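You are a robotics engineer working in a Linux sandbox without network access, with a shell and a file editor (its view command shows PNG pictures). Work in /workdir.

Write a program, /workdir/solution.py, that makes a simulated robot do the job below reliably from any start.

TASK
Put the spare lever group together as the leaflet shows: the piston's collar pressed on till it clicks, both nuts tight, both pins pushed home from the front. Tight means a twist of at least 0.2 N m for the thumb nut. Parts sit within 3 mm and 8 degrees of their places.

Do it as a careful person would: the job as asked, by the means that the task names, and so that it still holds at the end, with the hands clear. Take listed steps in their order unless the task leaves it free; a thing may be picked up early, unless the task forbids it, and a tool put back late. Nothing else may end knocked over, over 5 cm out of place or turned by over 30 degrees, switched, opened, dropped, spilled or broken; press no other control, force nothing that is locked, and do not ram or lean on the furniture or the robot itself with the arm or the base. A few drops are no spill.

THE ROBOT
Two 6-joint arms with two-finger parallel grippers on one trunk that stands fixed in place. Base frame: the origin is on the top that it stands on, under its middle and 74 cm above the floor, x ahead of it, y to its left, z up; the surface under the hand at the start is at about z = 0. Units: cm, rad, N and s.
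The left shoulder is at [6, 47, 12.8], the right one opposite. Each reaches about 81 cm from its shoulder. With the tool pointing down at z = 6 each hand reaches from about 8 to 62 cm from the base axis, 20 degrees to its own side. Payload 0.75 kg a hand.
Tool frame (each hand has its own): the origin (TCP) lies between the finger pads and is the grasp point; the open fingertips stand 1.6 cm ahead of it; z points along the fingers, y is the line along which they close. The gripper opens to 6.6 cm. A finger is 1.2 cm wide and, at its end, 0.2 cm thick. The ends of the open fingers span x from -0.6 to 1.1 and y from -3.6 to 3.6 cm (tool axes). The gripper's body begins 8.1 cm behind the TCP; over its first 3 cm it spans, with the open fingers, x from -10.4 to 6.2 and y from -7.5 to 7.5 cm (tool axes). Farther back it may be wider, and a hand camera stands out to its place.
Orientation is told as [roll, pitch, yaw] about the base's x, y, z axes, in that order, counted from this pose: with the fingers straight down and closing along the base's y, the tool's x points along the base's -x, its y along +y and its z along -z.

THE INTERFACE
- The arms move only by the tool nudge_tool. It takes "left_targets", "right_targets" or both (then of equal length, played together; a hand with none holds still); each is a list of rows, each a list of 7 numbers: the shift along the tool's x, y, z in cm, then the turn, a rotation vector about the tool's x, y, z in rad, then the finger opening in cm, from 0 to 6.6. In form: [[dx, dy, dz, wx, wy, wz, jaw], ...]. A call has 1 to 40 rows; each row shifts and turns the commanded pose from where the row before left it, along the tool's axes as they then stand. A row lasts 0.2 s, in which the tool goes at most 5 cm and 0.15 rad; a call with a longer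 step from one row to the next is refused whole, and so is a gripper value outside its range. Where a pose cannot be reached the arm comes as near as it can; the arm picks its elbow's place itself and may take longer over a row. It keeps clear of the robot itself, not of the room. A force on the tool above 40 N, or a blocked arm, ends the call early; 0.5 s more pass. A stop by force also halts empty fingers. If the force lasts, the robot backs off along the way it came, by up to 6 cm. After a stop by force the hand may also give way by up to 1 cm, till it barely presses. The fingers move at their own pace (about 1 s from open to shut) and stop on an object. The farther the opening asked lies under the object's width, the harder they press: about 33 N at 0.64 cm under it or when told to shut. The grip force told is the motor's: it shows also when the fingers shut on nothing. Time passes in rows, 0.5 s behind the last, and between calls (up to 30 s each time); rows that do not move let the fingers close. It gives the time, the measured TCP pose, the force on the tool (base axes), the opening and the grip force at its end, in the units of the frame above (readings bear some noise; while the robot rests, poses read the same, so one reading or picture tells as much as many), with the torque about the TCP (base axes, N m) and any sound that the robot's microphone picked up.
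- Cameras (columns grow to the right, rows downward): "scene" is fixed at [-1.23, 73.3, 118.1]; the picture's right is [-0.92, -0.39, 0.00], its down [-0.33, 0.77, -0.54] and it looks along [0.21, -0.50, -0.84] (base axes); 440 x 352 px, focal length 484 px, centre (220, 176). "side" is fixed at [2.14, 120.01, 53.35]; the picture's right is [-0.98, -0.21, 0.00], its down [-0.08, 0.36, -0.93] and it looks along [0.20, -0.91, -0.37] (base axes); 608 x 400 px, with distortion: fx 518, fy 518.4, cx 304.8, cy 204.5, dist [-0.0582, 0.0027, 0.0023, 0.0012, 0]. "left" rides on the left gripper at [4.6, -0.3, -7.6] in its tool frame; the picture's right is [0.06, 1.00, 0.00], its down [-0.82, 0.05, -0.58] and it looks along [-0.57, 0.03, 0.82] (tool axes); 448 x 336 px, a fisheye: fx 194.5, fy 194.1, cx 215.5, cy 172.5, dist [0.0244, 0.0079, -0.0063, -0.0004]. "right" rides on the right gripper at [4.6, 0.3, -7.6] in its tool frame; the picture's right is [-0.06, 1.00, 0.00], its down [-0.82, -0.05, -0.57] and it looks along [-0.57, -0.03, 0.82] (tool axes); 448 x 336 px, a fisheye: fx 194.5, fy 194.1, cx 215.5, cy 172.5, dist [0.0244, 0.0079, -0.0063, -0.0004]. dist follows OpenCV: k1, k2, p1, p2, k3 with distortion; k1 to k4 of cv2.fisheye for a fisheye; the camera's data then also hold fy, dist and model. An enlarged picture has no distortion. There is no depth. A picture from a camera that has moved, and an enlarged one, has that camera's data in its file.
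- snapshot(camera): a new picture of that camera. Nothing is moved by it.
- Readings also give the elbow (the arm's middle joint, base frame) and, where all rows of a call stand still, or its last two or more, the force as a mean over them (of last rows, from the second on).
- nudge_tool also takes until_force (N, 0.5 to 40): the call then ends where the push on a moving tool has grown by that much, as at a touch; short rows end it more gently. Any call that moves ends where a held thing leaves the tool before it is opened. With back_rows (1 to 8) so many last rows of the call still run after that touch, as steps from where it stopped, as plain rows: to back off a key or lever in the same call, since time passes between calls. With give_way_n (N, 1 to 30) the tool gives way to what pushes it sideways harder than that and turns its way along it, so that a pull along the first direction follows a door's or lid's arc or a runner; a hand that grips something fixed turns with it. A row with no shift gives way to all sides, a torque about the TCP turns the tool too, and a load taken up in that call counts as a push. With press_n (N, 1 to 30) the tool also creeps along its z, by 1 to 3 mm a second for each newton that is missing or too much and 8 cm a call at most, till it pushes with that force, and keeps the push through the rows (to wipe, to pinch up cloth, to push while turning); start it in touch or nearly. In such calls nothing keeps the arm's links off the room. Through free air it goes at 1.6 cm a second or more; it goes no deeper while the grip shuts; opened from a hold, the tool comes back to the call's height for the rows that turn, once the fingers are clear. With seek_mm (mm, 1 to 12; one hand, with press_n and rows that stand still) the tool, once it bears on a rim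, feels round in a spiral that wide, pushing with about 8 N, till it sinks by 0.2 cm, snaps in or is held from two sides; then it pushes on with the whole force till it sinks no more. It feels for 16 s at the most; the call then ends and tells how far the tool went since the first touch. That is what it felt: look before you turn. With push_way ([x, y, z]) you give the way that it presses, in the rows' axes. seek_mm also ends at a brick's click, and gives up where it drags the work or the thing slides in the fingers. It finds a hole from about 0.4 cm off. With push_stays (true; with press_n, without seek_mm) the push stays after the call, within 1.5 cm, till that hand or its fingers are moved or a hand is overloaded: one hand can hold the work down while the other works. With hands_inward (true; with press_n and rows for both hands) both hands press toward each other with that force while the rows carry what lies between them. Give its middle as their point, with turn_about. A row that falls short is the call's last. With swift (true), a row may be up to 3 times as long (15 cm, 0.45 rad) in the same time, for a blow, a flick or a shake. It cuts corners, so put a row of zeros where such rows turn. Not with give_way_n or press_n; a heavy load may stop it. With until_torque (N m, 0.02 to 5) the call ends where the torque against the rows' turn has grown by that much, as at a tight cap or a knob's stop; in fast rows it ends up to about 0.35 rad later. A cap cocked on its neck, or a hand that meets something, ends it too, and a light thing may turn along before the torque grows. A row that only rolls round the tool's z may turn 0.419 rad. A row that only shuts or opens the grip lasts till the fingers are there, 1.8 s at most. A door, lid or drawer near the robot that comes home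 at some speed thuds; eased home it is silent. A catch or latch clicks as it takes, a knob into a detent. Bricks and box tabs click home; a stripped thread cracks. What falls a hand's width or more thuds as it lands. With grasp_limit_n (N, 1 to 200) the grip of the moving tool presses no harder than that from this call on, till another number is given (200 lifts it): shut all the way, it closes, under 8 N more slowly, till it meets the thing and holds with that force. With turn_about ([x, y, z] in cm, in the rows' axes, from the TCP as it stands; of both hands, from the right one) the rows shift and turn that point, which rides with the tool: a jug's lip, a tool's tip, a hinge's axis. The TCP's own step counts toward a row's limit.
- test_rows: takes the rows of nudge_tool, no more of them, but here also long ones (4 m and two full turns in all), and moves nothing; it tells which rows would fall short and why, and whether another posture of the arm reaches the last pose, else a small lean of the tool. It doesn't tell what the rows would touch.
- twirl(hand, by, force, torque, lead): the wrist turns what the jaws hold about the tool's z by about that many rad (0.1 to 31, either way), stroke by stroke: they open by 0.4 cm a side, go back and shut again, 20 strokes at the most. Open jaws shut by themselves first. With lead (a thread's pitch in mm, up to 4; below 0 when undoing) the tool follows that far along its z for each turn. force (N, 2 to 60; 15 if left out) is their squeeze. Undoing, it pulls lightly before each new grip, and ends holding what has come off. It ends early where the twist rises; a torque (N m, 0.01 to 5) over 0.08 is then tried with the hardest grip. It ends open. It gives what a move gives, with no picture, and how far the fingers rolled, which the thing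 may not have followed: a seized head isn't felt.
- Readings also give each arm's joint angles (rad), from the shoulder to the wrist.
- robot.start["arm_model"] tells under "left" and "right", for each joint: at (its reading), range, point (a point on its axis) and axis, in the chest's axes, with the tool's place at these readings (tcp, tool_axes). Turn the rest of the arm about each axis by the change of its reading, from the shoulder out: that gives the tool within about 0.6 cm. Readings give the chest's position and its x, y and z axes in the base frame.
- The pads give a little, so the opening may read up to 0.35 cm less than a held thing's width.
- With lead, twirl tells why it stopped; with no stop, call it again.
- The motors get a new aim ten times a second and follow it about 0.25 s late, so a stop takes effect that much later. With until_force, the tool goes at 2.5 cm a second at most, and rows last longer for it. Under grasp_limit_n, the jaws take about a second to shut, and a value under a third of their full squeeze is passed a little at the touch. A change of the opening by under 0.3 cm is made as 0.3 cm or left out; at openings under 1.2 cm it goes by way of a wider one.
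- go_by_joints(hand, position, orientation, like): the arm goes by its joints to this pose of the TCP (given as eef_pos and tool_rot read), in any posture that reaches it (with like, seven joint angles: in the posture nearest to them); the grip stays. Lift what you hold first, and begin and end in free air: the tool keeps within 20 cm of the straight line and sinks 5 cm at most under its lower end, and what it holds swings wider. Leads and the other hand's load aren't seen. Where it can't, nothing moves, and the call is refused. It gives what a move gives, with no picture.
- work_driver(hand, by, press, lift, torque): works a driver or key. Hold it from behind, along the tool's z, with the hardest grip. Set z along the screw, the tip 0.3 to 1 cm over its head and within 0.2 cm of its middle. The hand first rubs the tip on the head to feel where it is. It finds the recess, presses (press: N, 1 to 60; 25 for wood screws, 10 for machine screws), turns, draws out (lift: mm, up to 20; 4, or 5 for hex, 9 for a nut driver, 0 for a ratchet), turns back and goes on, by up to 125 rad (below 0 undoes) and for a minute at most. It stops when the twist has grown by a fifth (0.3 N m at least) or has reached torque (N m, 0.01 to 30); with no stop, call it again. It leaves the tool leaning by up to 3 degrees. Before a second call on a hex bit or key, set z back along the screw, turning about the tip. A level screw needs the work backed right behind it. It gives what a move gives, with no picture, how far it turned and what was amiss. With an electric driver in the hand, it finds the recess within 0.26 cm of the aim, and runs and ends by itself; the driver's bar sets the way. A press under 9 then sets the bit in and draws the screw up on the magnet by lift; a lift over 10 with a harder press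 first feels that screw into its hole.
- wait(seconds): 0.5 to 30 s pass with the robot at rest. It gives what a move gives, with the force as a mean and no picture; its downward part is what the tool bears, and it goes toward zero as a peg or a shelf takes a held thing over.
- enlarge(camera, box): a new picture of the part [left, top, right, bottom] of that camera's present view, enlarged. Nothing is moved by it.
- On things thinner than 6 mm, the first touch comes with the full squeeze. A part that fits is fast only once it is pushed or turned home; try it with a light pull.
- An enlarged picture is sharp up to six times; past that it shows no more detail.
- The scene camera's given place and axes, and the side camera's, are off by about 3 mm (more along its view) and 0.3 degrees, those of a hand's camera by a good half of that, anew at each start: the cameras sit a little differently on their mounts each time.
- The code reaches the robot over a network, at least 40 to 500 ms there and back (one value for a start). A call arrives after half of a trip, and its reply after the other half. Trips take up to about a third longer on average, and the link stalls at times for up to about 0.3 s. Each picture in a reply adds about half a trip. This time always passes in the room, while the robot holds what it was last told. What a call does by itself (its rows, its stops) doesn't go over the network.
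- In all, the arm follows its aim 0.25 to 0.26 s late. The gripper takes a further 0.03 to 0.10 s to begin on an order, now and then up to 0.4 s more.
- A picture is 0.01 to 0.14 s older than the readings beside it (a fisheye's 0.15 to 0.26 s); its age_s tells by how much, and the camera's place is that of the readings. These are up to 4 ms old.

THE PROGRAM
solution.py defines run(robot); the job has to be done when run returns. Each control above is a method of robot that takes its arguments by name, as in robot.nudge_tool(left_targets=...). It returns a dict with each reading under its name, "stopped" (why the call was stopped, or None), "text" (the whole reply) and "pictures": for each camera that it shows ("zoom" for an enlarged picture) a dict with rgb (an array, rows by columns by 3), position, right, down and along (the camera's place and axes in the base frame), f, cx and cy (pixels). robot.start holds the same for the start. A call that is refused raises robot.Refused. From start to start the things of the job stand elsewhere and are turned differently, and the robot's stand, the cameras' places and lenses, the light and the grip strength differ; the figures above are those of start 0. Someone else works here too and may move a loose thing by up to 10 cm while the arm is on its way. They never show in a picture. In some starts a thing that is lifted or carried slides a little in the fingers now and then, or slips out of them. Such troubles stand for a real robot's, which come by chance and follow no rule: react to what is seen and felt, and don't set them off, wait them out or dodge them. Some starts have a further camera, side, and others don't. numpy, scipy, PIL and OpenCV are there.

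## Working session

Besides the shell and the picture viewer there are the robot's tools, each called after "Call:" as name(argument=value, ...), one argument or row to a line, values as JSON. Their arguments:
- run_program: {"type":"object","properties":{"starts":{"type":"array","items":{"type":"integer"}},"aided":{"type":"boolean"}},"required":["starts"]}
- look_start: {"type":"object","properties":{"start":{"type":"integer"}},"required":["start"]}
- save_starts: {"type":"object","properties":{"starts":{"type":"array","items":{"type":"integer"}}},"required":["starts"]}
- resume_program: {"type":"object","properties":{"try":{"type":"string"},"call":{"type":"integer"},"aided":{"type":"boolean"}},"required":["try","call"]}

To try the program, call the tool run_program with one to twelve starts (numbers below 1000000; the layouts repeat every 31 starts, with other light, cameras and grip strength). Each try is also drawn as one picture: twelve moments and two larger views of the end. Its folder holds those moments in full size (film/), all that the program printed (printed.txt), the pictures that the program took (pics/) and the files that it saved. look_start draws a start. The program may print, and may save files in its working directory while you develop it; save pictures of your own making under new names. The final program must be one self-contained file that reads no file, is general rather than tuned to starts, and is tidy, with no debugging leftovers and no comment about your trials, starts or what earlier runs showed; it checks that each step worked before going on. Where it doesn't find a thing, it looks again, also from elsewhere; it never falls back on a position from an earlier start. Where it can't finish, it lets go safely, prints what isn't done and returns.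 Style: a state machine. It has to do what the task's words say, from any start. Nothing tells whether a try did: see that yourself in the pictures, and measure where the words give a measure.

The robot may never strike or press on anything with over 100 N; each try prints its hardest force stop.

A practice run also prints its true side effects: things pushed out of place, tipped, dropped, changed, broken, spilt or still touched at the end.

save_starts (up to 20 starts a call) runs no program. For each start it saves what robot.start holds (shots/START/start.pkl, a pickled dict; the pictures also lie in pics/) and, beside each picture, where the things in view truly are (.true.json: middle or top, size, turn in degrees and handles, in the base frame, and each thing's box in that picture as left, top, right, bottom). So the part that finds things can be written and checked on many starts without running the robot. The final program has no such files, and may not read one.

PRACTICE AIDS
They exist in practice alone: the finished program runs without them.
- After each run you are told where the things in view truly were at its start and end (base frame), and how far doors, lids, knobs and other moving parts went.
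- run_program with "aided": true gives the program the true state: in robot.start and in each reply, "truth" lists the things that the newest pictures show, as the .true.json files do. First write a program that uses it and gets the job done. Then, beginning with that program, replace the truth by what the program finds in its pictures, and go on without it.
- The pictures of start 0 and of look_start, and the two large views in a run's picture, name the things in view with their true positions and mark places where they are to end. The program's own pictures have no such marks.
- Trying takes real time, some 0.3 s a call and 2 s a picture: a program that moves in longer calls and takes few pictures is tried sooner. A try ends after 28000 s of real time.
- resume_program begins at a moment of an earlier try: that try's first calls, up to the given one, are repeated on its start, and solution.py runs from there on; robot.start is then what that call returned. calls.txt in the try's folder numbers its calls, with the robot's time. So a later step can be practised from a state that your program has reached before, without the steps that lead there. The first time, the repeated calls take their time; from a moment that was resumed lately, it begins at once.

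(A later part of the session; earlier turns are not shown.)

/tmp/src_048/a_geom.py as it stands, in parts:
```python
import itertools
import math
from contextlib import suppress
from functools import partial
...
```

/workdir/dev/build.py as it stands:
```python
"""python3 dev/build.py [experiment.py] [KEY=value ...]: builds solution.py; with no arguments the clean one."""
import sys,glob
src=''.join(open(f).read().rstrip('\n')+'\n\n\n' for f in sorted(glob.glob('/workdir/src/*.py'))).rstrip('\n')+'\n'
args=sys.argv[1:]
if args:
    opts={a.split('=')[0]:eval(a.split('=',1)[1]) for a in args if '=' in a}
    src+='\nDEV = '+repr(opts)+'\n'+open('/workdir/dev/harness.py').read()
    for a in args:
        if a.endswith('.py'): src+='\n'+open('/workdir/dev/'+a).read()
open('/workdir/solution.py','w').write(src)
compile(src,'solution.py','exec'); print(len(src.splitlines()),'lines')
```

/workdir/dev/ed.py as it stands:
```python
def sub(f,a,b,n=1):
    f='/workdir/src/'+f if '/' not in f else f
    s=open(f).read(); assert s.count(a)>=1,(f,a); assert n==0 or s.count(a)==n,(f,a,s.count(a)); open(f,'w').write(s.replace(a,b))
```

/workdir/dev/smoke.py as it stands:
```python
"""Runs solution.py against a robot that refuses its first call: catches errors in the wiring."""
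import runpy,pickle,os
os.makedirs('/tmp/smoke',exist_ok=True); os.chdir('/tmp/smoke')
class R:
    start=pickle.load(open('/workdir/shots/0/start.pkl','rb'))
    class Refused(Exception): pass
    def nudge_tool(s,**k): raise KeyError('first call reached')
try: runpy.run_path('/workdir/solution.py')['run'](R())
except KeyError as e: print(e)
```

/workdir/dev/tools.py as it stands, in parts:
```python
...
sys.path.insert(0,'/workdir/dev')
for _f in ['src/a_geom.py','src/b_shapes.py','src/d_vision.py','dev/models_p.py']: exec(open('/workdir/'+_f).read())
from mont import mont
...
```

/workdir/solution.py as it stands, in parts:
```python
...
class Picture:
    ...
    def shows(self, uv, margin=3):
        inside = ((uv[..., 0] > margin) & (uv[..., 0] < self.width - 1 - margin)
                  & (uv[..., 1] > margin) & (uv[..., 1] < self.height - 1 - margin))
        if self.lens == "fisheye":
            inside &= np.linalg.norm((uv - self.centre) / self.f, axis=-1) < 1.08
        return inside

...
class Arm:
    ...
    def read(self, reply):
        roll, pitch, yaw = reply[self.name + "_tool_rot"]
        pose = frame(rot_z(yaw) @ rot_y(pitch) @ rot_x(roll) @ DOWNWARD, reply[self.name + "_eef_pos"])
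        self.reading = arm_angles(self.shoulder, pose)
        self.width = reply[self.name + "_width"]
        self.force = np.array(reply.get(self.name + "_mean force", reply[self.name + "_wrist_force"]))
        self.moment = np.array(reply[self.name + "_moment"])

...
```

```bash
cd /workdir && cat src/e_belief.py src/f_arms.py
```

```text
# ---------------------------------------------------------------- what is believed about poses

def spread(across, up, tilt, turn):
    """A pose's covariance from the standard deviations of its shifts and turns."""
    return np.diag([across, across, up, tilt, tilt, turn]) ** 2


def lever_to(point, origin):
    """Takes a shift and a turn about `origin` to the shift of `point` and that turn."""
    A = np.eye(6)
    A[:3, 3:] = -skew(point - origin)
    return A


def in_axes(R):
    return np.kron(np.eye(2), R)


class Belief:
    """One Kalman filter over the arms' joint offsets, the cameras' mounts and the poses of the things."""

    def __init__(self):
        self.members, self.cov = [], np.zeros((0, 0))

    def enrol(self, member):
        self.members.append(member)
        self.cov = np.pad(self.cov, (0, 6))
        return slice(len(self.cov) - 6, len(self.cov))

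    def restart(self, member, cov):
        self.cov[member.slot] = self.cov[:, member.slot] = 0
        self.loosen(member, cov)

    def loosen(self, member, cov):
        self.cov[member.slot, member.slot] += cov

    def expect(self, camera, thing, size):
        """The thing's pose in the camera's axes, the covariance of that, and its slopes by the filter's state."""
        C, M = camera.world(), thing.world()
        slopes = in_axes(C[:3, :3].T) @ (thing.slopes(M[:3, 3]) - camera.slopes(M[:3, 3]))
        guess = inv(C) @ M
        wobble = lever_to(guess[:3, 3], np.zeros(3))
        noise = wobble @ spread(0.015, 0.015, 0.001, 0.001) @ wobble.T + np.diag([0.02] * 3 + [0.025 / size] * 3) ** 2
        return guess, slopes @ self.cov @ slopes.T + noise, slopes

    def learn(self, expected, fit):
        """Take in a fit that was made with the expected pose and its covariance as the prior."""
        guess, cov, slopes = expected
        gain = self.cov @ slopes.T
        step = gain @ np.linalg.solve(cov, gap(guess, fit.pose))
        self.cov -= gain @ np.linalg.solve(np.eye(6) + fit.info @ cov, fit.info) @ gain.T
        self.cov = (self.cov + self.cov.T) / 2
        for member in self.members:
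            member.correct(step[member.slot])


class Node:
    """Something with an uncertain pose in its holder's frame, or in the base frame if it has no holder."""

    def __init__(self, belief, pose, cov, holder=None):
        self.belief, self.slot = belief, belief.enrol(self)
        self.put(pose, cov, holder)

    def put(self, pose, cov, holder=None):
        self.pose, self.holder = pose, holder
        self.belief.restart(self, cov)

    def world(self):
        return self.holder.world() @ self.pose if self.holder else self.pose

    def slopes(self, point):
        """How a point that rides on this node shifts and turns for a step of the filter's state."""
        slopes = self.holder.slopes(point) if self.holder else np.zeros((6, len(self.belief.cov)))
        axes = self.holder.world()[:3, :3] if self.holder else EYE
        slopes[:, self.slot] += lever_to(point, self.world()[:3, 3]) @ in_axes(axes)
        return slopes

    def correct(self, step):
        self.pose = nudged(self.pose, step)


class Thing(Node):
    """A part, lost until it is put somewhere; `berth` is the place that it has to be drawn out of, if any."""

    def __init__(self, belief, kind):
        super().__init__(belief, np.eye(4), np.zeros((6, 6)))
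        self.kind, self.found, self.haunts, self.taken_from, self.may_have_fallen = kind, False, [], None, False

    def put(self, pose, cov, holder=None, berth=None):
        super().put(pose, cov, holder)
        self.found, self.berth = True, berth

    def whereabouts(self):
        return self.pose, self.holder, self.berth

    def lose(self, haunts=None):
        """The thing has to be looked for, first at its `haunts`, or else in its berth and where it was."""
        seated = [(self.berth.pose, self.berth.holder, self.berth)] if self.berth else []
        self.found, self.haunts = False, haunts or seated + [self.whereabouts()]

    @property
    def lost(self):
        return not self.found or isinstance(self.holder, Thing) and self.holder.lost

    @property
    def placed(self):
        return bool(self.found or self.haunts) and (not isinstance(self.holder, Thing) or self.holder.placed)

    def body(self):
        return seal_body(self.holder.width) if self.kind is SEAL and isinstance(self.holder, Arm) else self.kind.body

    def points(self):
        return carry(self.world(), self.kind.points)

    def middle(self):
        return carry(self.world(), self.kind.middle)

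    def solids(self):
        return posed(self.world(), self.kind.solids)


class Camera(Node):
    """A camera, fixed or on a hand; `lens` is its picture from the start."""

    def __init__(self, belief, name, data, arm=None):
        self.name, self.lens, self.table_hue = name, Picture(data), None
        if arm:
            super().__init__(belief, inv(arm.world()) @ self.lens.pose, spread(0.2, 0.17, 0.003, 0.003), arm)
        else:
            super().__init__(belief, self.lens.pose, spread(0.4, 0.5, 0.006, 0.006))


# ---------------------------------------------------------------- the arms

UPPER_ARM, ELBOW_SET, FOREARM, HAND = 30.585, 0.1961, 30.0, 19.97
JOINT_LOW = np.array([-2.9, -1.6, ELBOW_SET + 0.44, -2.9, 0.3, -2.9])
JOINT_HIGH = np.array([2.9, 1.14, 2.9, 2.9, 2.12, 2.9])
JOINT_SLACK = np.array([0.1, 0.06, 0.16, 0.1, 0.06, 0.1])  # what is left beyond the limits that plans keep to
ELBOW_OUTWARD, WRIST_FROM_WAIST = 11.0, 10.0
SHOULDER_LIFTS = 144.0  # kg cm


def arm_frames(shoulder, q):
    """The tool's pose for these joint angles, with a point on each joint's axis and that axis."""
    waist = rot_z(q[0])
    forearm = waist @ rot_y(q[1] + q[2])
    elbow = shoulder + waist @ rot_y(q[1] + ELBOW_SET)[:, 2] * UPPER_ARM
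    wrist = elbow + forearm[:, 2] * FOREARM
    rolled = forearm @ rot_z(q[3])
    R = rolled @ rot_y(q[4]) @ rot_z(q[5])
    return (frame(R, wrist + R[:, 2] * HAND), [shoulder, shoulder, elbow, wrist, wrist, wrist],
            [UP, waist[:, 1], waist[:, 1], forearm[:, 2], rolled[:, 1], R[:, 2]])


def arm_angles(shoulder, pose):
    """The joint angles for a pose, with the elbow up and the wrist bent forward; out of reach, the arm is straight."""
    x, y, z = pose[:3, 3] - pose[:3, 2] * HAND - shoulder
    c = (x * x + y * y + z * z - UPPER_ARM ** 2 - FOREARM ** 2) / (2 * UPPER_ARM * FOREARM)
    bend = math.acos(min(1.0, max(-1.0, c)))
    waist = math.atan2(y, x)
    rise = math.atan2(math.hypot(x, y), z) - math.atan2(FOREARM * math.sin(bend), UPPER_ARM + FOREARM * math.cos(bend))
    N = (rot_z(waist) @ rot_y(rise + bend)).T @ pose[:3, :3]
    return np.array([waist, rise - ELBOW_SET, bend + ELBOW_SET, math.atan2(N[1, 2], N[0, 2]),
                     math.acos(min(1.0, max(-1.0, N[2, 2]))), math.atan2(N[2, 1], -N[2, 0])])


def wrist_reach(q):
    return UPPER_ARM * math.sin(q[1] + ELBOW_SET) + FOREARM * math.sin(q[1] + q[2])


def usual_band(q):
    """How far friction lets each joint trail its aim; at the shoulder that grows with the weight that it bears."""
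    return np.radians([0.14, 0.21 + 0.0194 * wrist_reach(q), 0.43, 0.13, 0.22, 0.16])


class Arm:
    """An arm whose joints stand off their readings by `offsets`, and trail their `aim` by `friction` usual bands."""

    USUAL_SAG = np.radians([0.2, 0.4, 0.4, 0.2, 0.3, 0.2])

    def __init__(self, name, start, belief):
        self.name, self.belief = name, belief
        self.shoulder = np.round(start["chest position"], 1) + start["arm_model"][name]["point"][1]
        self.offsets, self.slot = np.zeros(6), belief.enrol(self)
        belief.restart(self, np.diag([0.02, 0.015, 0.02, 0.045, 0.035, 0.035]) ** 2)
        self.jaw, self.held, self.grip_width, self.lane, self.payload = JAW_MAX, None, 0.0, UP, 0.0
        self.read(start)
        self.friction, self.drag_cov = np.ones(6), np.zeros((12, 12))
        self.drag_cov[6:, 6:] = np.diag([0.2, 0.08, 0.2, 0.2, 0.2, 0.2]) ** 2 + 0.1 ** 2
        self.forget_aim()
        self.camera = Camera(belief, name, start["pictures"][name], self)
        self.fingers = Node(belief, np.eye(4), spread(0.03, 0.03, 0.004, 0.004), self)

    def read(self, reply):
        roll, pitch, yaw = reply[self.name + "_tool_rot"]
        pose = frame(rot_z(yaw) @ rot_y(pitch) @ rot_x(roll) @ DOWNWARD, reply[self.name + "_eef_pos"])
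        self.reading = arm_angles(self.shoulder, pose)
        self.width = reply[self.name + "_width"]
        self.force = np.array(reply.get(self.name + "_mean force", reply[self.name + "_wrist_force"]))
        self.moment = np.array(reply[self.name + "_moment"])

    @property
    def q(self):
        return self.reading + self.offsets

    def band(self, q):
        return self.friction * usual_band(q)

    def pose_at(self, q):
        return arm_frames(self.shoulder, q)[0]

    def world(self):
        return self.pose_at(self.q)

    def slopes(self, point):
        slopes = np.zeros((6, len(self.belief.cov)))
        _, points, axes = arm_frames(self.shoulder, self.q)
        slopes[:, self.slot] = np.vstack([np.cross(axes, point - np.array(points)).T, np.transpose(axes)])
        return slopes

    def correct(self, step):
        self.offsets = self.offsets + step

    def burden(self, q):
        """What the shoulder bears of the arm's own weight and of the payload that plans reckon with, in kg cm."""
        outward = math.cos(q[1] + q[2]) * math.cos(q[3]) * math.sin(q[4]) + math.sin(q[1] + q[2]) * math.cos(q[4])
        return (2.2 + self.payload) * wrist_reach(q) + (0.4 + self.payload) * outward * (HAND + PINCH[2])

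    def excess(self, q):
        """The share of the slack that a posture uses up: at a joint, near the waist, with the elbow out, or in strength."""
        reading = q - self.offsets
        outward = UPPER_ARM * math.sin(q[1]) * math.sin(q[0]) * np.sign(self.shoulder[1])
        return max((np.maximum(JOINT_LOW - reading, reading - JOINT_HIGH) / JOINT_SLACK).max(),
                   (WRIST_FROM_WAIST - wrist_reach(q)) / 3, outward - ELBOW_OUTWARD, (self.burden(q) - SHOULDER_LIFTS) / 5)

    def reach(self, pose, slack=0.0):
        """The joint angles for a true pose, or None if they would use more than this share of the slack."""
        q = arm_angles(self.shoulder, pose)
        return q if self.excess(q) <= slack else None

    def outline_at(self, q, width):
        """Points on the fingers, on the rest of the hand and along the arm's middle line, in the base frame."""
        pose, points, _ = arm_frames(self.shoulder, q)
        links = np.vstack([np.linspace(points[1], points[2], 7)[4:], np.linspace(points[2], points[3], 9)])
        return carry(pose, finger_points(width)), carry(pose, PALM_SKIN), links

    def solids(self):
        pose, points, _ = arm_frames(self.shoulder, self.q)
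        solids = posed(pose, PALM + [block(-2.9, 2.5, -6.1, 6.1, -7.7, 1.6)])
        for a, b in ((points[1], points[2]), (points[2], points[3])):
            solids.append(column(5.0, -4.0, norm(b - a) + 3.0, at=frame(turn_onto(UP, unit(b - a)), a)))
        return solids

    def jacobian(self, point):
        return self.slopes(point)[:, self.slot]

    def forget_aim(self):
        """After a move that the robot ended itself, the aim is only known to lie within the band."""
        self.aim, self.way = self.reading.copy(), np.zeros(6)
        self.drag_cov[:6] = self.drag_cov[:, :6] = 0
        self.drag_cov[:6, :6] = np.diag(self.band(self.q) ** 2)

    def lose_aim(self):
        """After a move that fell short, the aim may be anywhere near."""
        self.forget_aim()
        self.doubt_aim([3.0] * 6)

    def doubt_aim(self, degrees):
        self.drag_cov[:6, :6] += np.diag(np.radians(degrees) ** 2)

    def rows_through(self, postures, speed):
        """Rows along straight lines in joint space, with the aim of each joint that moves led by its friction."""
        here = self.reading
        aims = [self.pose_at(self.aim)]
        for q in postures:
            change = q - self.offsets - here
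            self.way = np.sign(change) * (np.abs(change) > 3e-4)
            lead = self.way * self.band(q)
            for count in itertools.count(max(1, int(np.abs(change).max() / 0.14))):
                t = np.arange(1, count + 1) / count
                t = t if count < 4 or len(postures) > 4 else t - 0.1 * np.sin(2 * math.pi * t)
                leg = [self.pose_at(here + change * s + lead) for s in t]
                steps = [gap(a, b) for a, b in zip([self.pose_at(here + lead)] + leg, leg)]
                if all(norm(s[:3]) < speed and norm(s[3:]) < 0.135 for s in steps):
                    break
            aims, here = aims + leg, here + change
            self.aim = here + lead
        return rows_between(aims)

    def rows_to_rest(self):
        """A row that takes the friction's lead out of the aim, so that the joints do not creep on."""
        led, self.aim = self.aim, self.reading.copy()
        return rows_between([self.pose_at(led), self.pose_at(self.aim)])

    def scatter(self):
        """The covariance by which the joints' aim differs from call to call."""
        back = np.linalg.inv(self.jacobian(self.world()[:3, 3]))
        return back @ spread(0.06, 0.06, 0.002, 0.002) @ back.T

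    def book(self, far, free):
        """Learn from where the joints came to rest: each one that was driven trails its aim by its band."""
        scatter = self.scatter()
        self.drag_cov[:6, :6] += scatter * (0.08 if free else 0.4) + far * np.diag(self.USUAL_SAG ** 2)
        self.drag_cov[6:, 6:] += far * np.diag([0.12, 0.05, 0.12, 0.12, 0.12, 0.12]) ** 2
        driven = self.way != 0
        if driven.any():
            H = np.c_[np.eye(6), -np.diag(self.way * usual_band(self.q))][driven]
            gain = self.drag_cov @ H.T @ np.linalg.inv(H @ self.drag_cov @ H.T + scatter[driven][:, driven])
            step = gain @ (self.reading - self.aim + self.way * self.band(self.q))[driven]
            self.drag_cov -= gain @ H @ self.drag_cov
            self.aim = self.aim + step[:6]
            self.friction = np.clip(self.friction + step[6:] * free, 0.4, 1.9)

    def step_toward(self, goal, point, way, along):
        """The posture that brings `point` surest onto its goal; friction holds the joints that are not driven.

        `along` is the error along `way` that is as bad as half a millimetre across it.
        """
        here = self.world()
        spot = carry(here, point)
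        weights = np.zeros((6, 6))
        weights[:3, :3] = (EYE - np.outer(way, way)) / 0.05 + np.outer(way, way) / along
        weights[3:, 3:] = EYE / 0.009
        slopes = weights @ self.jacobian(spot)
        wanted = weights @ np.r_[carry(goal, point) - spot, gap(here, goal)[3:]]
        scatter, usual = self.scatter(), usual_band(self.q)
        shaken = np.clip(1 - 0.6 * self.band(self.q) / np.sqrt(np.diag(scatter)), 0, 1)
        options = []
        for used in itertools.product((False, True), repeat=6):
            used, change = np.array(used), np.zeros(6)
            change[used] = np.linalg.lstsq(slopes[:, used], wanted, rcond=None)[0]
            H = slopes @ (np.c_[np.eye(6), -np.diag(np.sign(change) * usual)] * used[:, None])
            S = slopes * np.where(used, 1, shaken)
            doubt = np.trace(H @ self.drag_cov @ H.T + S @ scatter @ S.T)
            options.append((norm(slopes @ change - wanted) ** 2 + doubt, change))
        return self.q + min(options, key=lambda o: o[0])[1]


def rows_between(poses):
    """The rows that take the tool from the first pose through the others."""
    steps = []
    for a, b in zip(poses, poses[1:]):
        count = int(max(norm(gap(a, b)[:3]) / 4.8, norm(gap(a, b)[3:]) / 0.148)) + 1
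        steps += [inv(blend(a, b, i / count)) @ blend(a, b, (i + 1) / count) for i in range(count)]
    return [[*map(float, s[:3, 3]), *map(float, rotvec(s[:3, :3]))] for s in steps]
```

```bash
cd /workdir && python3 - <<'EOF'
exec(open('dev/ed.py').read())
sub('a_geom.py','''import itertools
import math
''','''"""Puts the spare lever group together as its leaflet shows.

The parts are found by fitting their shapes to the edges in the cameras' pictures. One filter keeps the poses of the
parts, of the cameras and of the arms' joints, so that each look from a hand also corrects that hand's aim. `Job` is
the state machine: it takes the leaflet's steps in order, checks each one, and searches or grips anew after a trouble.
"""
import itertools
import math
''')
EOF
python3 dev/build.py && python3 dev/smoke.py; cp solution.py dev/clean_0640.py; ls runs/066_start230 | grep -v -E '^v0|ck_'; tail -3 runs/066_start230/calls.txt; cat runs/066_start230/printed.txt; grep -n "print\|open(" solution.py
```

```text
2793 lines
Trouble while trying to put the liner in: 'first call reached'
Trouble while trying to put the liner in: 'first call reached'
Trouble while trying to put the liner in: 'first call reached'
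Trouble while trying to put the liner in: 'first call reached'
Trouble while trying to put the liner in: 'first call reached'
Trouble while trying to put the liner in: 'first call reached'
Trouble while trying to put the liner in: 'first call reached'
Trouble while trying to put the liner in: 'first call reached'
Trouble while trying to put the liner in: 'first call reached'
Trouble while trying to put the liner in: 'first call reached'
Trouble while trying to put the liner in: 'first call reached'
Not done: put the liner in; put the piston in; put the first seal on; put the spacer ring on; put the second seal on; put the collar on; press the collar till it clicks; put the cover on; start a thumb nut; run a thumb nut down; start a thumb nut; run a thumb nut down; tighten a thumb nut; tighten a thumb nut; turn the piston rod into line; put the lever on; put a pin in; put a pin in; push a pin home; push a pin home
calls.pkl
calls.txt
film
film.png
log.txt
pics
printed.txt
solution.py
964 1537.0 s nudge_tool
965 1544.9 s nudge_tool
966 1545.9 s nudge_tool
[713] T: tighten a thumb nut: the right arm stopped in row 4 (right hand): the held thing left the tool; the co
[966] The lever group is put together.
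calls 966 t 1545.9 real 947 cpu 86
2644:                print(f"Trouble while trying to {self.step.text}: {trouble}")
2648:        print("Not done: " + "; ".join(undone) if undone else "The lever group is put together.")
2752:        print(f"The {self.step.thing.kind.name} is not in its place; taking it again.")
```

Call:
run_program(
  starts=[1010,1011,1012,1013,1014,1015,1016,1017,1018,1019,1020,1021],
)

```text
start 1010: the program ran to its end; ended at 1378 s after 900 calls; force stops 0; side effects: none; picture: runs/067_start1010/film.png
truly, at the start (base frame, cm): spare group head middle [34.0, 3.6, 7.9], turned -93.0 degrees; cylinder liner middle [34.1, 33.2, 3.2], turned -118.0 degrees; piston middle [48.2, 30.7, 6.4], turned -7.0 degrees; piston seal middle [45.3, 11.5, 0.4], turned 52.0 degrees; piston seal middle [20.4, 4.4, 0.4], turned -68.0 degrees; spacer ring middle [29.9, 20.1, 0.4], turned 87.0 degrees; cylinder cover middle [29.0, -17.2, 2.3], turned -108.0 degrees; hand lever middle [37.9, -27.0, 3.9], turned -108.0 degrees; cross pin middle [28.8, -27.2, 3.4], turned -108.0 degrees; cross pin middle [27.3, -31.9, 3.4], turned -108.0 degrees; piston collar middle [39.3, 25.0, 0.8], turned -79.0 degrees; thumb nut middle [19.6, -23.7, 1.6], turned -108.0 degrees; thumb nut middle [17.8, -29.4, 1.6], turned -108.0 degrees; parts board middle [29.4, -24.2, 2.4], turned -108.0 degrees; lever group leaflet middle [64.9, 2.9, 13.3], turned -90.0 degrees
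truly, at the end (base frame, cm): spare group head middle [34.0, 3.6, 7.9], turned -93.0 degrees; cylinder liner middle [34.2, 7.6, 6.4], turned -152.0 degrees; piston middle [34.2, 7.5, 9.4], turned -93.0 degrees; piston seal middle [34.2, 7.5, 4.2], turned -178.0 degrees; piston seal middle [34.2, 7.5, 5.8], turned -84.0 degrees; spacer ring middle [34.2, 7.5, 5.0], turned 144.0 degrees; cylinder cover middle [34.2, 7.5, 10.1], turned 86.0 degrees; hand lever middle [33.9, 2.1, 14.8], turned -93.0 degrees; cross pin middle [34.1, 12.4, 14.8], turned -86.0 degrees; cross pin middle [33.8, 7.5, 14.8], turned -88.0 degrees; thumb nut middle [29.6, 7.9, 11.4], turned 89.0 degrees; thumb nut middle [38.8, 7.3, 11.4], turned -55.0 degrees; mill crank middle [41.6, 49.2, 16.3], turned -90.0 degrees; crank nut middle [41.6, 53.4, 16.3], turned -90.0 degrees; mill hopper middle [41.6, 53.4, 11.5], turned -90.0 degrees; ring burr middle [41.6, 53.4, 8.0], turned -90.0 degrees
Trouble while trying to put the second seal on: the seal is not where it was
The lever group is put together.

start 1011: the program ran to its end; ended at 1515 s after 916 calls; force stops 0; side effects: none; picture: runs/067_start1011/film.png
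truly, at the start (base frame, cm): spare group head middle [32.6, 8.1, 7.9], turned -89.0 degrees; cylinder liner middle [39.1, 29.5, 3.2], turned 66.0 degrees; piston middle [34.9, 39.9, 6.4], turned -82.0 degrees; piston seal middle [21.1, 0.0, 0.4], turned -142.0 degrees; piston seal middle [15.8, 31.0, 0.4], turned 113.0 degrees; spacer ring middle [25.7, 38.6, 0.4], turned -10.0 degrees; cylinder cover middle [26.7, -21.2, 2.3], turned -60.0 degrees; hand lever middle [39.9, -21.2, 3.9], turned -60.0 degrees; cross pin middle [33.9, -28.0, 3.4], turned -60.0 degrees; cross pin middle [36.3, -32.4, 3.4], turned -60.0 degrees; piston collar middle [29.4, 27.4, 0.8], turned -112.0 degrees; thumb nut middle [25.0, -32.5, 1.6], turned -60.0 degrees; thumb nut middle [28.0, -37.7, 1.6], turned -60.0 degrees; parts board middle [32.0, -25.6, 2.4], turned -60.0 degrees; lever group leaflet middle [65.1, 1.7, 13.3], turned -90.0 degrees
truly, at the end (base frame, cm): spare group head middle [32.6, 8.1, 7.9], turned -89.0 degrees; cylinder liner middle [32.6, 12.1, 6.4], turned 38.0 degrees; piston middle [32.6, 12.0, 9.4], turned 91.0 degrees; piston seal middle [32.6, 12.0, 4.2], turned -138.0 degrees; piston seal middle [32.5, 12.0, 5.8], turned 101.0 degrees; spacer ring middle [32.6, 12.1, 5.0], turned -7.0 degrees; cylinder cover middle [32.6, 12.0, 10.1], turned 91.0 degrees; hand lever middle [32.7, 6.6, 14.8], turned -89.0 degrees; cross pin middle [32.1, 16.8, 14.8], turned -86.0 degrees; cross pin middle [32.2, 12.0, 14.8], turned -87.0 degrees; thumb nut middle [37.1, 12.1, 11.4], turned -30.0 degrees; thumb nut middle [27.9, 12.0, 11.4], turned -39.0 degrees; mill crank middle [41.6, 49.2, 16.3], turned -90.0 degrees; crank nut middle [41.6, 53.4, 16.3],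 turned -90.0 degrees; mill hopper middle [41.6, 53.4, 11.5], turned -90.0 degrees; ring burr middle [41.6, 53.4, 8.0], turned -90.0 degrees
The lever group is put together.

start 1012: the program ran to its end; ended at 1505 s after 835 calls; force stops 0; side effects: none; picture: runs/067_start1012/film.png
truly, at the start (base frame, cm): spare group head middle [21.5, 3.7, 7.9], turned -75.0 degrees; cylinder liner middle [32.3, 29.1, 3.2], turned -88.0 degrees; piston middle [47.2, 26.7, 6.4], turned -85.0 degrees; piston seal middle [46.4, 9.0, 0.4], turned 91.0 degrees; piston seal middle [41.4, -2.0, 0.4], turned -14.0 degrees; spacer ring middle [16.1, 26.2, 0.4], turned 98.0 degrees; cylinder cover middle [32.5, -18.1, 2.3], turned -89.0 degrees; hand lever middle [44.1, -24.5, 3.9], turned -89.0 degrees; cross pin middle [35.5, -27.5, 3.4], turned -89.0 degrees; cross pin middle [35.6, -32.5, 3.4], turned -89.0 degrees; piston collar middle [38.5, 10.5, 0.8], turned -89.0 degrees; thumb nut middle [25.6, -27.1, 1.6], turned -89.0 degrees; thumb nut middle [25.7, -33.1, 1.6], turned -89.0 degrees; mill crank middle [41.6, 49.2, 16.3], turned -90.0 degrees; crank nut middle [41.6, 53.4, 16.3], turned -90.0 degrees; mill hopper middle [41.6, 53.4, 11.5], turned -90.0 degrees
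truly, at the end (base frame, cm): spare group head middle [21.5, 3.7, 7.9], turned -75.0 degrees; cylinder liner middle [20.6, 7.6, 6.4], turned -97.0 degrees; piston middle [20.5, 7.5, 9.4], turned -74.0 degrees; piston seal middle [20.5, 7.5, 4.2], turned 104.0 degrees; piston seal middle [20.6, 7.5, 5.8], turned -8.0 degrees; spacer ring middle [20.5, 7.5, 5.0], turned 113.0 degrees; cylinder cover middle [20.5, 7.5, 10.1], turned -75.0 degrees; hand lever middle [22.0, 2.4, 14.8], turned -74.0 degrees; cross pin middle [18.8, 12.1, 14.8], turned -74.0 degrees; cross pin middle [20.1, 7.5, 14.8], turned -72.0 degrees; piston collar middle [20.5, 7.5, 7.1], turned -119.0 degrees; thumb nut middle [16.0, 6.4, 11.4], turned -176.0 degrees; thumb nut middle [24.9, 8.8, 11.4], turned -120.0 degrees; mill crank middle [41.6, 49.2, 16.3], turned -90.0 degrees; crank nut middle [41.6, 53.4, 16.3], turned -90.0 degrees; mill hopper middle [41.6, 53.4, 11.5], turned -90.0 degrees
The lever group is put together.

start 1013: the program ran to its end; ended at 911 s after 704 calls; force stops 0; side effects: none; picture: runs/067_start1013/film.png
truly, at the start (base frame, cm): spare group head middle [23.9, 7.0, 7.9], turned -67.0 degrees; cylinder liner middle [40.7, 23.8, 3.2], turned -110.0 degrees; piston middle [46.0, 35.6, 6.4], turned -65.0 degrees; piston seal middle [7.5, 21.0, 0.4], turned 35.0 degrees; piston seal middle [33.8, 33.7, 0.4], turned 7.0 degrees; spacer ring middle [38.4, 15.4, 0.4], turned -96.0 degrees; cylinder cover middle [34.0, -15.7, 2.3], turned -84.0 degrees; hand lever middle [46.1, -20.9, 3.9], turned -84.0 degrees; cross pin middle [37.9, -24.8, 3.4], turned -84.0 degrees; cross pin middle [38.5, -29.8, 3.4], turned -84.0 degrees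; piston collar middle [32.3, 26.8, 0.8], turned -108.0 degrees; thumb nut middle [28.0, -25.4, 1.6], turned -84.0 degrees; thumb nut middle [28.7, -31.4, 1.6], turned -84.0 degrees; parts board middle [37.2, -21.9, 2.4], turned -84.0 degrees; lever group leaflet middle [64.6, 1.6, 13.3], turned -90.0 degrees
truly, at the end (base frame, cm): spare group head middle [23.9, 7.0, 7.9], turned -67.0 degrees; cylinder liner middle [22.3, 10.8, 6.4], turned -119.0 degrees; piston middle [22.4, 10.8, 9.4], turned -67.0 degrees; piston seal middle [23.8, 2.0, 1.8], turned 176.0 degrees; piston seal middle [33.8, 33.7, 0.4], turned 7.0 degrees; spacer ring middle [38.4, 15.4, 0.4], turned -96.0 degrees; cylinder cover middle [34.0, -15.7, 2.3], turned -84.0 degrees; hand lever middle [46.1, -20.9, 3.9], turned -84.0 degrees; cross pin middle [37.9, -24.8, 3.4], turned -84.0 degrees; cross pin middle [38.5, -29.8, 3.4], turned -84.0 degrees; piston collar middle [32.3, 26.8, 0.8], turned -108.0 degrees; thumb nut middle [28.0, -25.4, 1.6], turned -84.0 degrees; thumb nut middle [28.7, -31.4, 1.6], turned -84.0 degrees; mill crank middle [41.6, 49.2, 16.3], turned -90.0 degrees; crank nut middle [41.6, 53.4, 16.3], turned -90.0 degrees; mill hopper middle [41.6, 53.4, 11.5], turned -90.0 degrees
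Trouble while trying to put the first seal on: the left arm stopped in row 20 (left hand): the held thing left the tool; the commanded pose is now the measured one
Trouble while trying to put the first seal on: not found: seal
Trouble while trying to put the first seal on: not found: seal
Trouble while trying to put the first seal on: not found: seal
Trouble while trying to put the first seal on: not found: seal
Trouble while trying to put the first seal on: not found: seal
Trouble while trying to put the first seal on: not found: seal
Not done: put the first seal on; put the spacer ring on; put the second seal on; put the collar on; press the collar till it clicks; put the cover on; start a thumb nut; run a thumb nut down; start a thumb nut; run a thumb nut down; tighten a thumb nut; tighten a thumb nut; turn the piston rod into line; put the lever on; put a pin in; put a pin in; push a pin home; push a pin home

start 1014: the program ran to its end; ended at 1457 s after 920 calls; force stops 0; side effects: none; picture: runs/067_start1014/film.png
truly, at the start (base frame, cm): spare group head middle [31.3, 3.5, 7.9], turned -77.0 degrees; cylinder liner middle [25.8, 39.2, 3.2], turned 75.0 degrees; piston middle [45.8, 25.6, 6.4], turned 4.0 degrees; piston seal middle [17.2, 14.6, 0.4], turned -129.0 degrees; piston seal middle [44.2, 14.6, 0.4], turned 74.0 degrees; spacer ring middle [26.0, 22.6, 0.4], turned 24.0 degrees; cylinder cover middle [31.1, -16.1, 2.3], turned -86.0 degrees; hand lever middle [43.1, -21.9, 3.9], turned -86.0 degrees; cross pin middle [34.7, -25.4, 3.4], turned -86.0 degrees; cross pin middle [35.1, -30.4, 3.4], turned -86.0 degrees; piston collar middle [35.9, 29.3, 0.8], turned -67.0 degrees; thumb nut middle [24.8, -25.6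, 1.6], turned -86.0 degrees; thumb nut middle [25.3, -31.6, 1.6], turned -86.0 degrees; parts board middle [34.1, -22.4, 2.4], turned -86.0 degrees; lever group leaflet middle [62.5, 1.2, 13.3], turned -89.0 degrees; mill crank middle [41.6, 49.2, 16.3], turned -90.0 degrees
truly, at the end (base frame, cm): spare group head middle [31.3, 3.5, 7.9], turned -77.0 degrees; cylinder liner middle [30.3, 7.4, 6.4], turned 35.0 degrees; piston middle [30.4, 7.4, 9.4], turned -77.0 degrees; piston seal middle [30.3, 7.4, 5.8], turned -100.0 degrees; piston seal middle [30.3, 7.4, 4.2], turned 125.0 degrees; cylinder cover middle [30.4, 7.4, 10.1], turned 103.0 degrees; hand lever middle [31.6, 2.1, 14.8], turned -77.0 degrees; cross pin middle [28.9, 12.0, 14.8], turned -74.0 degrees; cross pin middle [30.0, 7.3, 14.8], turned -67.0 degrees; thumb nut middle [25.9, 6.4, 11.4], turned -162.0 degrees; thumb nut middle [34.9, 8.4, 11.4], turned -98.0 degrees; mill crank middle [41.6, 49.2, 16.3], turned -90.0 degrees; crank nut middle [41.6, 53.4, 16.3], turned -90.0 degrees; mill hopper middle [41.6, 53.4, 11.5], turned -90.0 degrees; ring burr middle [41.6, 53.4, 8.0], turned -90.0 degrees; worn cone burr middle [27.6, 46.4, 2.0], turned -90.0 degrees
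Trouble while trying to put the cover on: the right arm stopped in row 5 (right hand): the held thing left the tool; the commanded pose is now the measured one
The lever group is put together.

start 1015: the program ran to its end; ended at 1383 s after 894 calls; force stops 0; side effects: none; picture: runs/067_start1015/film.png
truly, at the start (base frame, cm): spare group head middle [35.9, -0.7, 7.9], turned -84.0 degrees; cylinder liner middle [49.5, -5.7, 3.2], turned -84.0 degrees; piston middle [45.9, 28.4, 6.4], turned -107.0 degrees; piston seal middle [28.1, 30.2, 0.4], turned -98.0 degrees; piston seal middle [19.8, 4.3, 0.4], turned 119.0 degrees; spacer ring middle [48.8, 4.2, 0.4], turned -83.0 degrees; cylinder cover middle [29.5, -24.6, 2.3], turned -104.0 degrees; hand lever middle [39.0, -33.8, 3.9], turned -104.0 degrees; cross pin middle [29.9, -34.5, 3.4], turned -104.0 degrees; cross pin middle [28.7, -39.3, 3.4], turned -104.0 degrees; piston collar middle [33.4, 18.5, 0.8], turned -104.0 degrees; thumb nut middle [22.4, -30.8, 1.6], turned -18.0 degrees; thumb nut middle [19.0, -37.4, 1.6], turned -104.0 degrees; crank nut middle [41.6, 43.4, 16.3], turned -90.0 degrees; mill crank middle [41.6, 39.2, 16.3], turned -90.0 degrees; mill hopper middle [41.6, 43.4, 11.5], turned -90.0 degrees
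truly, at the end (base frame, cm): spare group head middle [35.9, -0.7, 7.9], turned -84.0 degrees; cylinder liner middle [35.5, 3.3, 6.4], turned -78.0 degrees; piston middle [35.5, 3.3, 9.4], turned 97.0 degrees; piston seal middle [35.5, 3.3, 5.8], turned 31.0 degrees; piston seal middle [35.5, 3.3, 4.2], turned -37.0 degrees; spacer ring middle [35.5, 3.3, 5.0], turned -138.0 degrees; cylinder cover middle [35.4, 3.2, 10.1], turned 96.0 degrees; hand lever middle [36.0, -2.1, 14.8], turned -84.0 degrees; cross pin middle [34.5, 8.0, 14.8], turned -75.0 degrees; cross pin middle [35.0, 3.2, 14.8], turned -79.0 degrees; piston collar middle [35.5, 3.3, 7.1], turned -128.0 degrees; thumb nut middle [30.9, 2.8, 11.4], turned -42.0 degrees; thumb nut middle [40.0, 3.8, 11.4], turned 54.0 degrees; crank nut middle [41.6, 43.4, 16.3], turned -90.0 degrees; mill crank middle [41.6, 39.2, 16.3], turned -90.0 degrees; mill hopper middle [41.6, 43.4, 11.5], turned -90.0 degrees
Trouble while trying to run a thumb nut down: the fingers met something beside the thumb nut
The lever group is put together.

start 1016: the program ran to its end; ended at 1790 s after 883 calls; force stops 0; side effects: none; picture: runs/067_start1016/film.png
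truly, at the start (base frame, cm): spare group head middle [34.7, -3.8, 7.9], turned -90.0 degrees; cylinder liner middle [46.8, -2.1, 3.2], turned -136.0 degrees; piston middle [48.5, 20.4, 6.4], turned -105.0 degrees; piston seal middle [46.8, 7.7, 0.4], turned -82.0 degrees; piston seal middle [19.0, -8.4, 0.4], turned -43.0 degrees; spacer ring middle [30.5, 23.7, 0.4], turned 90.0 degrees; cylinder cover middle [29.0, -24.5, 2.3], turned -96.0 degrees; hand lever middle [39.8, -32.1, 3.9], turned -96.0 degrees; cross pin middle [30.9, -34.2, 3.4], turned -96.0 degrees; cross pin middle [30.5, -39.2, 3.4], turned -96.0 degrees; piston collar middle [40.6, 18.2, 0.8], turned -119.0 degrees; thumb nut middle [21.2, -32.7, 1.6], turned -96.0 degrees; thumb nut middle [20.6, -38.7, 1.6], turned -96.0 degrees; crank nut middle [41.6, 43.4, 16.3], turned -90.0 degrees; mill crank middle [41.6, 39.2, 16.3], turned -90.0 degrees; mill hopper middle [41.6, 43.4, 11.5], turned -90.0 degrees
truly, at the end (base frame, cm): spare group head middle [34.7, -3.8, 7.9], turned -90.0 degrees; cylinder liner middle [34.7, 0.2, 6.4], turned 164.0 degrees; piston middle [34.7, 0.2, 9.4], turned -90.0 degrees; piston seal middle [34.7, 0.2, 4.2], turned -115.0 degrees; spacer ring middle [34.7, 0.2, 5.0], turned -138.0 degrees; cylinder cover middle [34.7, 0.2, 10.1], turned -91.0 degrees; hand lever middle [34.7, -5.2, 14.8], turned -90.0 degrees; cross pin middle [34.3, 5.0, 14.8], turned -80.0 degrees; cross pin middle [34.3, 0.2, 14.8], turned -87.0 degrees; piston collar middle [34.7, 0.2, 7.1], turned 132.0 degrees; thumb nut middle [30.1, 0.2, 11.4], turned -144.0 degrees; thumb nut middle [39.3, 0.2, 11.4], turned 125.0 degrees; crank nut middle [41.6, 43.4, 16.3], turned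 -90.0 degrees; mill crank middle [41.6, 39.2, 16.3], turned -90.0 degrees; mill hopper middle [41.6, 43.4, 11.5], turned -90.0 degrees; ring burr middle [41.6, 43.4, 8.0], turned -90.0 degrees
Trouble while trying to put the collar on: the collar is not where it was
Trouble while trying to put the cover on: the right arm stopped in row 7 (right hand): the held thing left the tool; the commanded pose is now the measured one
The lever group is put together.

start 1017: the program ran to its end; ended at 1794 s after 1060 calls; force stops 0; side effects: none; picture: runs/067_start1017/film.png
truly, at the start (base frame, cm): spare group head middle [46.1, 2.4, 7.9], turned 91.0 degrees; cylinder liner middle [30.1, -3.8, 3.2], turned 19.0 degrees; piston middle [45.8, 25.0, 6.4], turned -109.0 degrees; piston seal middle [23.2, 25.9, 0.4], turned 177.0 degrees; piston seal middle [20.9, 3.6, 0.4], turned 124.0 degrees; spacer ring middle [43.3, 17.8, 0.4], turned 10.0 degrees; cylinder cover middle [24.6, -28.6, 2.3], turned -60.0 degrees; hand lever middle [37.8, -28.6, 3.9], turned -60.0 degrees; cross pin middle [31.8, -35.4, 3.4], turned -60.0 degrees; cross pin middle [34.3, -39.7, 3.4], turned -60.0 degrees; piston collar middle [34.4, 13.0, 0.8], turned 103.0 degrees; thumb nut middle [23.0, -39.9, 1.6], turned -60.0 degrees; thumb nut middle [26.0, -45.1, 1.6], turned -60.0 degrees; crank nut middle [41.6, 43.4, 16.3], turned -90.0 degrees; mill crank middle [41.6, 39.2, 16.3], turned -90.0 degrees; mill hopper middle [41.6, 43.4, 11.5], turned -90.0 degrees
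truly, at the end (base frame, cm): spare group head middle [44.2, -0.4, 7.9], turned 78.0 degrees; cylinder liner middle [43.4, -4.2, 6.4], turned 12.0 degrees; piston middle [43.4, -4.2, 9.4], turned 78.0 degrees; piston seal middle [43.4, -4.3, 5.8], turned 81.0 degrees; piston seal middle [43.4, -4.2, 4.2], turned 56.0 degrees; spacer ring middle [43.4, -4.2, 5.0], turned -36.0 degrees; cylinder cover middle [43.4, -4.2, 10.1], turned 78.0 degrees; hand lever middle [44.5, 1.0, 14.8], turned 78.0 degrees; cross pin middle [42.8, -9.0, 14.8], turned -36.0 degrees; cross pin middle [44.0, -4.4, 14.8], turned -73.0 degrees; piston collar middle [43.4, -4.2, 7.1], turned 121.0 degrees; thumb nut middle [47.9, -5.2, 11.4], turned 70.0 degrees; thumb nut middle [38.9, -3.4, 11.4], turned -133.0 degrees; crank nut middle [41.6, 43.4, 16.3], turned -90.0 degrees; mill crank middle [41.6, 39.2, 16.3], turned -90.0 degrees; mill hopper middle [41.6, 43.4, 11.5], turned -90.0 degrees
Trouble while trying to put the spacer ring on: the spacer ring is not seen in the liner
Trouble while trying to tighten a thumb nut: the right arm stopped in row 4 (right hand): the held thing left the tool; the commanded pose is now the measured one
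Trouble while trying to put a pin in: the pin is hidden
The lever group is put together.

start 1018: the program ran to its end; ended at 1444 s after 922 calls; force stops 0; side effects: none; picture: runs/067_start1018/film.png
truly, at the start (base frame, cm): spare group head middle [30.5, 3.4, 7.9], turned -97.0 degrees; cylinder liner middle [40.3, 21.3, 3.2], turned -108.0 degrees; piston middle [43.4, 34.2, 6.4], turned 19.0 degrees; piston seal middle [14.7, 12.0, 0.4], turned 95.0 degrees; piston seal middle [13.2, 26.6, 0.4], turned -2.0 degrees; spacer ring middle [26.4, 35.5, 0.4], turned -110.0 degrees; cylinder cover middle [27.0, -18.6, 2.3], turned -90.0 degrees; hand lever middle [38.5, -25.2, 3.9], turned -90.0 degrees; cross pin middle [29.9, -28.1, 3.4], turned -90.0 degrees; cross pin middle [29.9, -33.1, 3.4], turned -90.0 degrees; piston collar middle [24.8, 23.4, 0.8], turned -59.0 degrees; thumb nut middle [20.0, -27.6, 1.6], turned -90.0 degrees; thumb nut middle [20.0, -33.6, 1.6], turned -90.0 degrees; mill crank middle [36.6, 49.2, 16.3], turned -90.0 degrees; crank nut middle [36.6, 53.4, 16.3], turned -90.0 degrees; mill hopper middle [36.6, 53.4, 11.5], turned -90.0 degrees
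truly, at the end (base frame, cm): spare group head middle [30.5, 3.4, 7.9], turned -97.0 degrees; cylinder liner middle [31.1, 7.3, 6.4], turned 152.0 degrees; piston middle [31.0, 7.3, 9.4], turned -97.0 degrees; piston seal middle [31.0, 7.3, 4.2], turned 107.0 degrees; piston seal middle [31.0, 7.3, 5.8], turned 17.0 degrees; spacer ring middle [31.0, 7.2, 5.0], turned -140.0 degrees; cylinder cover middle [31.0, 7.3, 10.1], turned 83.0 degrees; hand lever middle [30.4, 1.9, 14.8], turned -97.0 degrees; cross pin middle [31.2, 12.1, 14.8], turned -89.0 degrees; cross pin middle [30.6, 7.3, 14.8], turned -92.0 degrees; piston collar middle [31.0, 7.3, 7.1], turned -70.0 degrees; thumb nut middle [35.6, 6.8, 11.4], turned -1.0 degrees; thumb nut middle [26.4, 7.9, 11.4], turned -56.0 degrees; mill crank middle [36.6, 49.2, 16.3], turned -90.0 degrees; crank nut middle [36.6, 53.4, 16.3], turned -90.0 degrees; mill hopper middle [36.6, 53.4, 11.5], turned -90.0 degrees
Trouble while trying to start a thumb nut: the thumb nut is not where it was
Trouble while trying to put the lever on: the right arm stopped in row 7 (right hand): the held thing left the tool; the commanded pose is now the measured one
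The lever group is put together.

start 1019: the program ran to its end; ended at 1670 s after 928 calls; force stops 0; side effects: none; picture: runs/067_start1019/film.png
truly, at the start (base frame, cm): spare group head middle [27.1, -0.5, 7.9], turned 177.0 degrees; cylinder liner middle [41.5, 16.3, 3.2], turned 63.0 degrees; piston middle [42.5, 25.5, 6.4], turned -111.0 degrees; piston seal middle [23.5, 39.2, 0.4], turned -142.0 degrees; piston seal middle [16.3, 16.6, 0.4], turned -166.0 degrees; spacer ring middle [30.7, 26.1, 0.4], turned 108.0 degrees; cylinder cover middle [25.3, -17.4, 2.3], turned -88.0 degrees; hand lever middle [37.0, -23.6, 3.9], turned -88.0 degrees; cross pin middle [28.4, -26.8, 3.4], turned -88.0 degrees; cross pin middle [28.6, -31.8, 3.4], turned -88.0 degrees; piston collar middle [30.9, 12.6, 0.8], turned 46.0 degrees; thumb nut middle [19.6, -25.0, 1.6], turned 177.0 degrees; thumb nut middle [20.0, -34.3, 1.6], turned -102.0 degrees; lever group leaflet middle [59.2, 3.4, 13.3], turned -90.0 degrees; parts board middle [28.0, -23.8, 2.4], turned -88.0 degrees; mill crank middle [36.6, 49.2, 16.3], turned -90.0 degrees
truly, at the end (base frame, cm): spare group head middle [27.1, -0.5, 7.9], turned 177.0 degrees; cylinder liner middle [31.1, -0.7, 6.4], turned 84.0 degrees; piston middle [31.0, -0.6, 9.4], turned 177.0 degrees; piston seal middle [31.0, -0.7, 5.8], turned 58.0 degrees; spacer ring middle [31.1, -0.7, 5.0], turned 132.0 degrees; cylinder cover middle [31.0, -0.6, 10.1], turned 177.0 degrees; hand lever middle [25.6, -0.4, 14.8], turned 177.0 degrees; cross pin middle [35.9, -0.5, 14.8], turned 178.0 degrees; cross pin middle [31.0, -0.2, 14.8], turned 174.0 degrees; thumb nut middle [30.8, -5.3,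 11.4], turned 119.0 degrees; thumb nut middle [31.3, 3.9, 11.4], turned -96.0 degrees; mill crank middle [36.6, 49.2, 16.3], turned -90.0 degrees; crank nut middle [36.6, 53.4, 16.3], turned -90.0 degrees; mill hopper middle [36.6, 53.4, 11.5], turned -90.0 degrees; ring burr middle [36.6, 53.4, 8.0], turned -90.0 degrees; cone burr middle [36.6, 53.4, 8.6], turned -90.0 degrees
Trouble while trying to put the liner in: the liner is not where it was
Trouble while trying to put the liner in: the left arm stopped in row 6 (left hand): the held thing left the tool; the commanded pose is now the measured one
Trouble while trying to put a pin in: the pin is not seen in the hand
The lever group is put together.

start 1020: the program ran to its end; ended at 1627 s after 809 calls; force stops 0; side effects: none; picture: runs/067_start1020/film.png
truly, at the start (base frame, cm): spare group head middle [24.3, -4.6, 7.9], turned 2.0 degrees; cylinder liner middle [12.3, 10.4, 3.2], turned 110.0 degrees; piston middle [43.8, 22.2, 6.4], turned -31.0 degrees; piston seal middle [19.8, 20.1, 0.4], turned 170.0 degrees; piston seal middle [25.1, 10.8, 0.4], turned -3.0 degrees; spacer ring middle [40.8, -4.0, 0.4], turned 131.0 degrees; cylinder cover middle [22.7, -19.9, 2.3], turned -89.0 degrees; hand lever middle [34.3, -26.3, 3.9], turned -89.0 degrees; cross pin middle [25.8, -29.4, 3.4], turned -89.0 degrees; cross pin middle [25.9, -34.4, 3.4], turned -89.0 degrees; piston collar middle [31.7, 21.1, 0.8], turned 137.0 degrees; thumb nut middle [15.9, -29.1, 1.6], turned -89.0 degrees; thumb nut middle [16.0, -35.1, 1.6], turned -89.0 degrees; crank nut middle [36.6, 48.4, 16.3], turned -90.0 degrees; mill crank middle [36.6, 44.2, 16.3], turned -90.0 degrees;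 mill hopper middle [36.6, 48.4, 11.5], turned -90.0 degrees
truly, at the end (base frame, cm): spare group head middle [24.3, -4.6, 7.9], turned 2.0 degrees; cylinder liner middle [20.3, -4.7, 6.4], turned -177.0 degrees; piston middle [20.3, -4.7, 9.4], turned -178.0 degrees; piston seal middle [20.3, -4.7, 4.2], turned -64.0 degrees; piston seal middle [20.3, -4.7, 5.8], turned 70.0 degrees; spacer ring middle [20.3, -4.7, 5.0], turned 47.0 degrees; cylinder cover middle [20.4, -4.7, 10.1], turned -178.0 degrees; hand lever middle [25.7, -4.5, 14.8], turned 2.0 degrees; cross pin middle [15.5, -5.3, 14.8], turned 5.0 degrees; cross pin middle [20.3, -5.1, 14.8], turned 5.0 degrees; piston collar middle [20.3, -4.7, 7.1], turned -109.0 degrees; thumb nut middle [20.2, -0.1, 11.4], turned -122.0 degrees; thumb nut middle [20.5, -9.3, 11.4], turned -136.0 degrees; crank nut middle [36.6, 48.4, 16.3], turned -90.0 degrees; mill crank middle [36.6, 44.2, 16.3], turned -90.0 degrees; mill hopper middle [36.6, 48.4, 11.5], turned -90.0 degrees
Trouble while trying to start a thumb nut: the fingers met something beside the thumb nut
The lever group is put together.

start 1021: the program ran to its end; ended at 1488 s after 847 calls; force stops 0; side effects: none; picture: runs/067_start1021/film.png
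truly, at the start (base frame, cm): spare group head middle [31.1, 1.2, 7.9], turned -90.0 degrees; cylinder liner middle [43.3, 20.7, 3.2], turned 120.0 degrees; piston middle [33.7, 29.7, 6.4], turned -71.0 degrees; piston seal middle [15.8, 3.6, 0.4], turned -114.0 degrees; piston seal middle [13.1, -5.2, 0.4], turned -141.0 degrees; spacer ring middle [42.7, -3.1, 0.4], turned -97.0 degrees; cylinder cover middle [28.0, -21.6, 2.3], turned -99.0 degrees; hand lever middle [38.4, -29.9, 3.9], turned -99.0 degrees; cross pin middle [29.4, -31.4, 3.4], turned -99.0 degrees; cross pin middle [28.7, -36.4, 3.4], turned -99.0 degrees; piston collar middle [24.7, 19.6, 0.8], turned -86.0 degrees; thumb nut middle [20.8, -27.9, 1.6], turned 59.0 degrees; thumb nut middle [18.8, -35.3, 1.6], turned -99.0 degrees; crank nut middle [36.6, 48.4, 16.3], turned -90.0 degrees; mill crank middle [36.6, 44.2, 16.3], turned -90.0 degrees; mill hopper middle [36.6, 48.4, 11.5], turned -90.0 degrees
truly, at the end (base frame, cm): spare group head middle [31.1, 1.2, 7.9], turned -90.0 degrees; cylinder liner middle [31.2, 5.2, 6.4], turned -160.0 degrees; piston middle [31.2, 5.1, 9.4], turned 90.0 degrees; piston seal middle [31.2, 5.1, 5.8], turned -47.0 degrees; piston seal middle [31.2, 5.1, 4.2], turned -46.0 degrees; spacer ring middle [31.1, 5.2, 5.0], turned -91.0 degrees; cylinder cover middle [31.1, 5.1, 10.1], turned 90.0 degrees; hand lever middle [31.2, -0.3, 14.8], turned -90.0 degrees; cross pin middle [30.8, 9.9, 14.8], turned -82.0 degrees; cross pin middle [30.8, 5.1, 14.8], turned -87.0 degrees; piston collar middle [31.2, 5.1, 7.1], turned -69.0 degrees; thumb nut middle [26.5, 5.2, 11.4], turned -50.0 degrees; thumb nut middle [35.8, 5.1, 11.4], turned -110.0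 degrees; crank nut middle [36.6, 48.4, 16.3], turned -90.0 degrees; mill crank middle [36.6, 44.2, 16.3], turned -90.0 degrees; mill hopper middle [36.6, 48.4, 11.5], turned -90.0 degrees
The lever group is put together.
```

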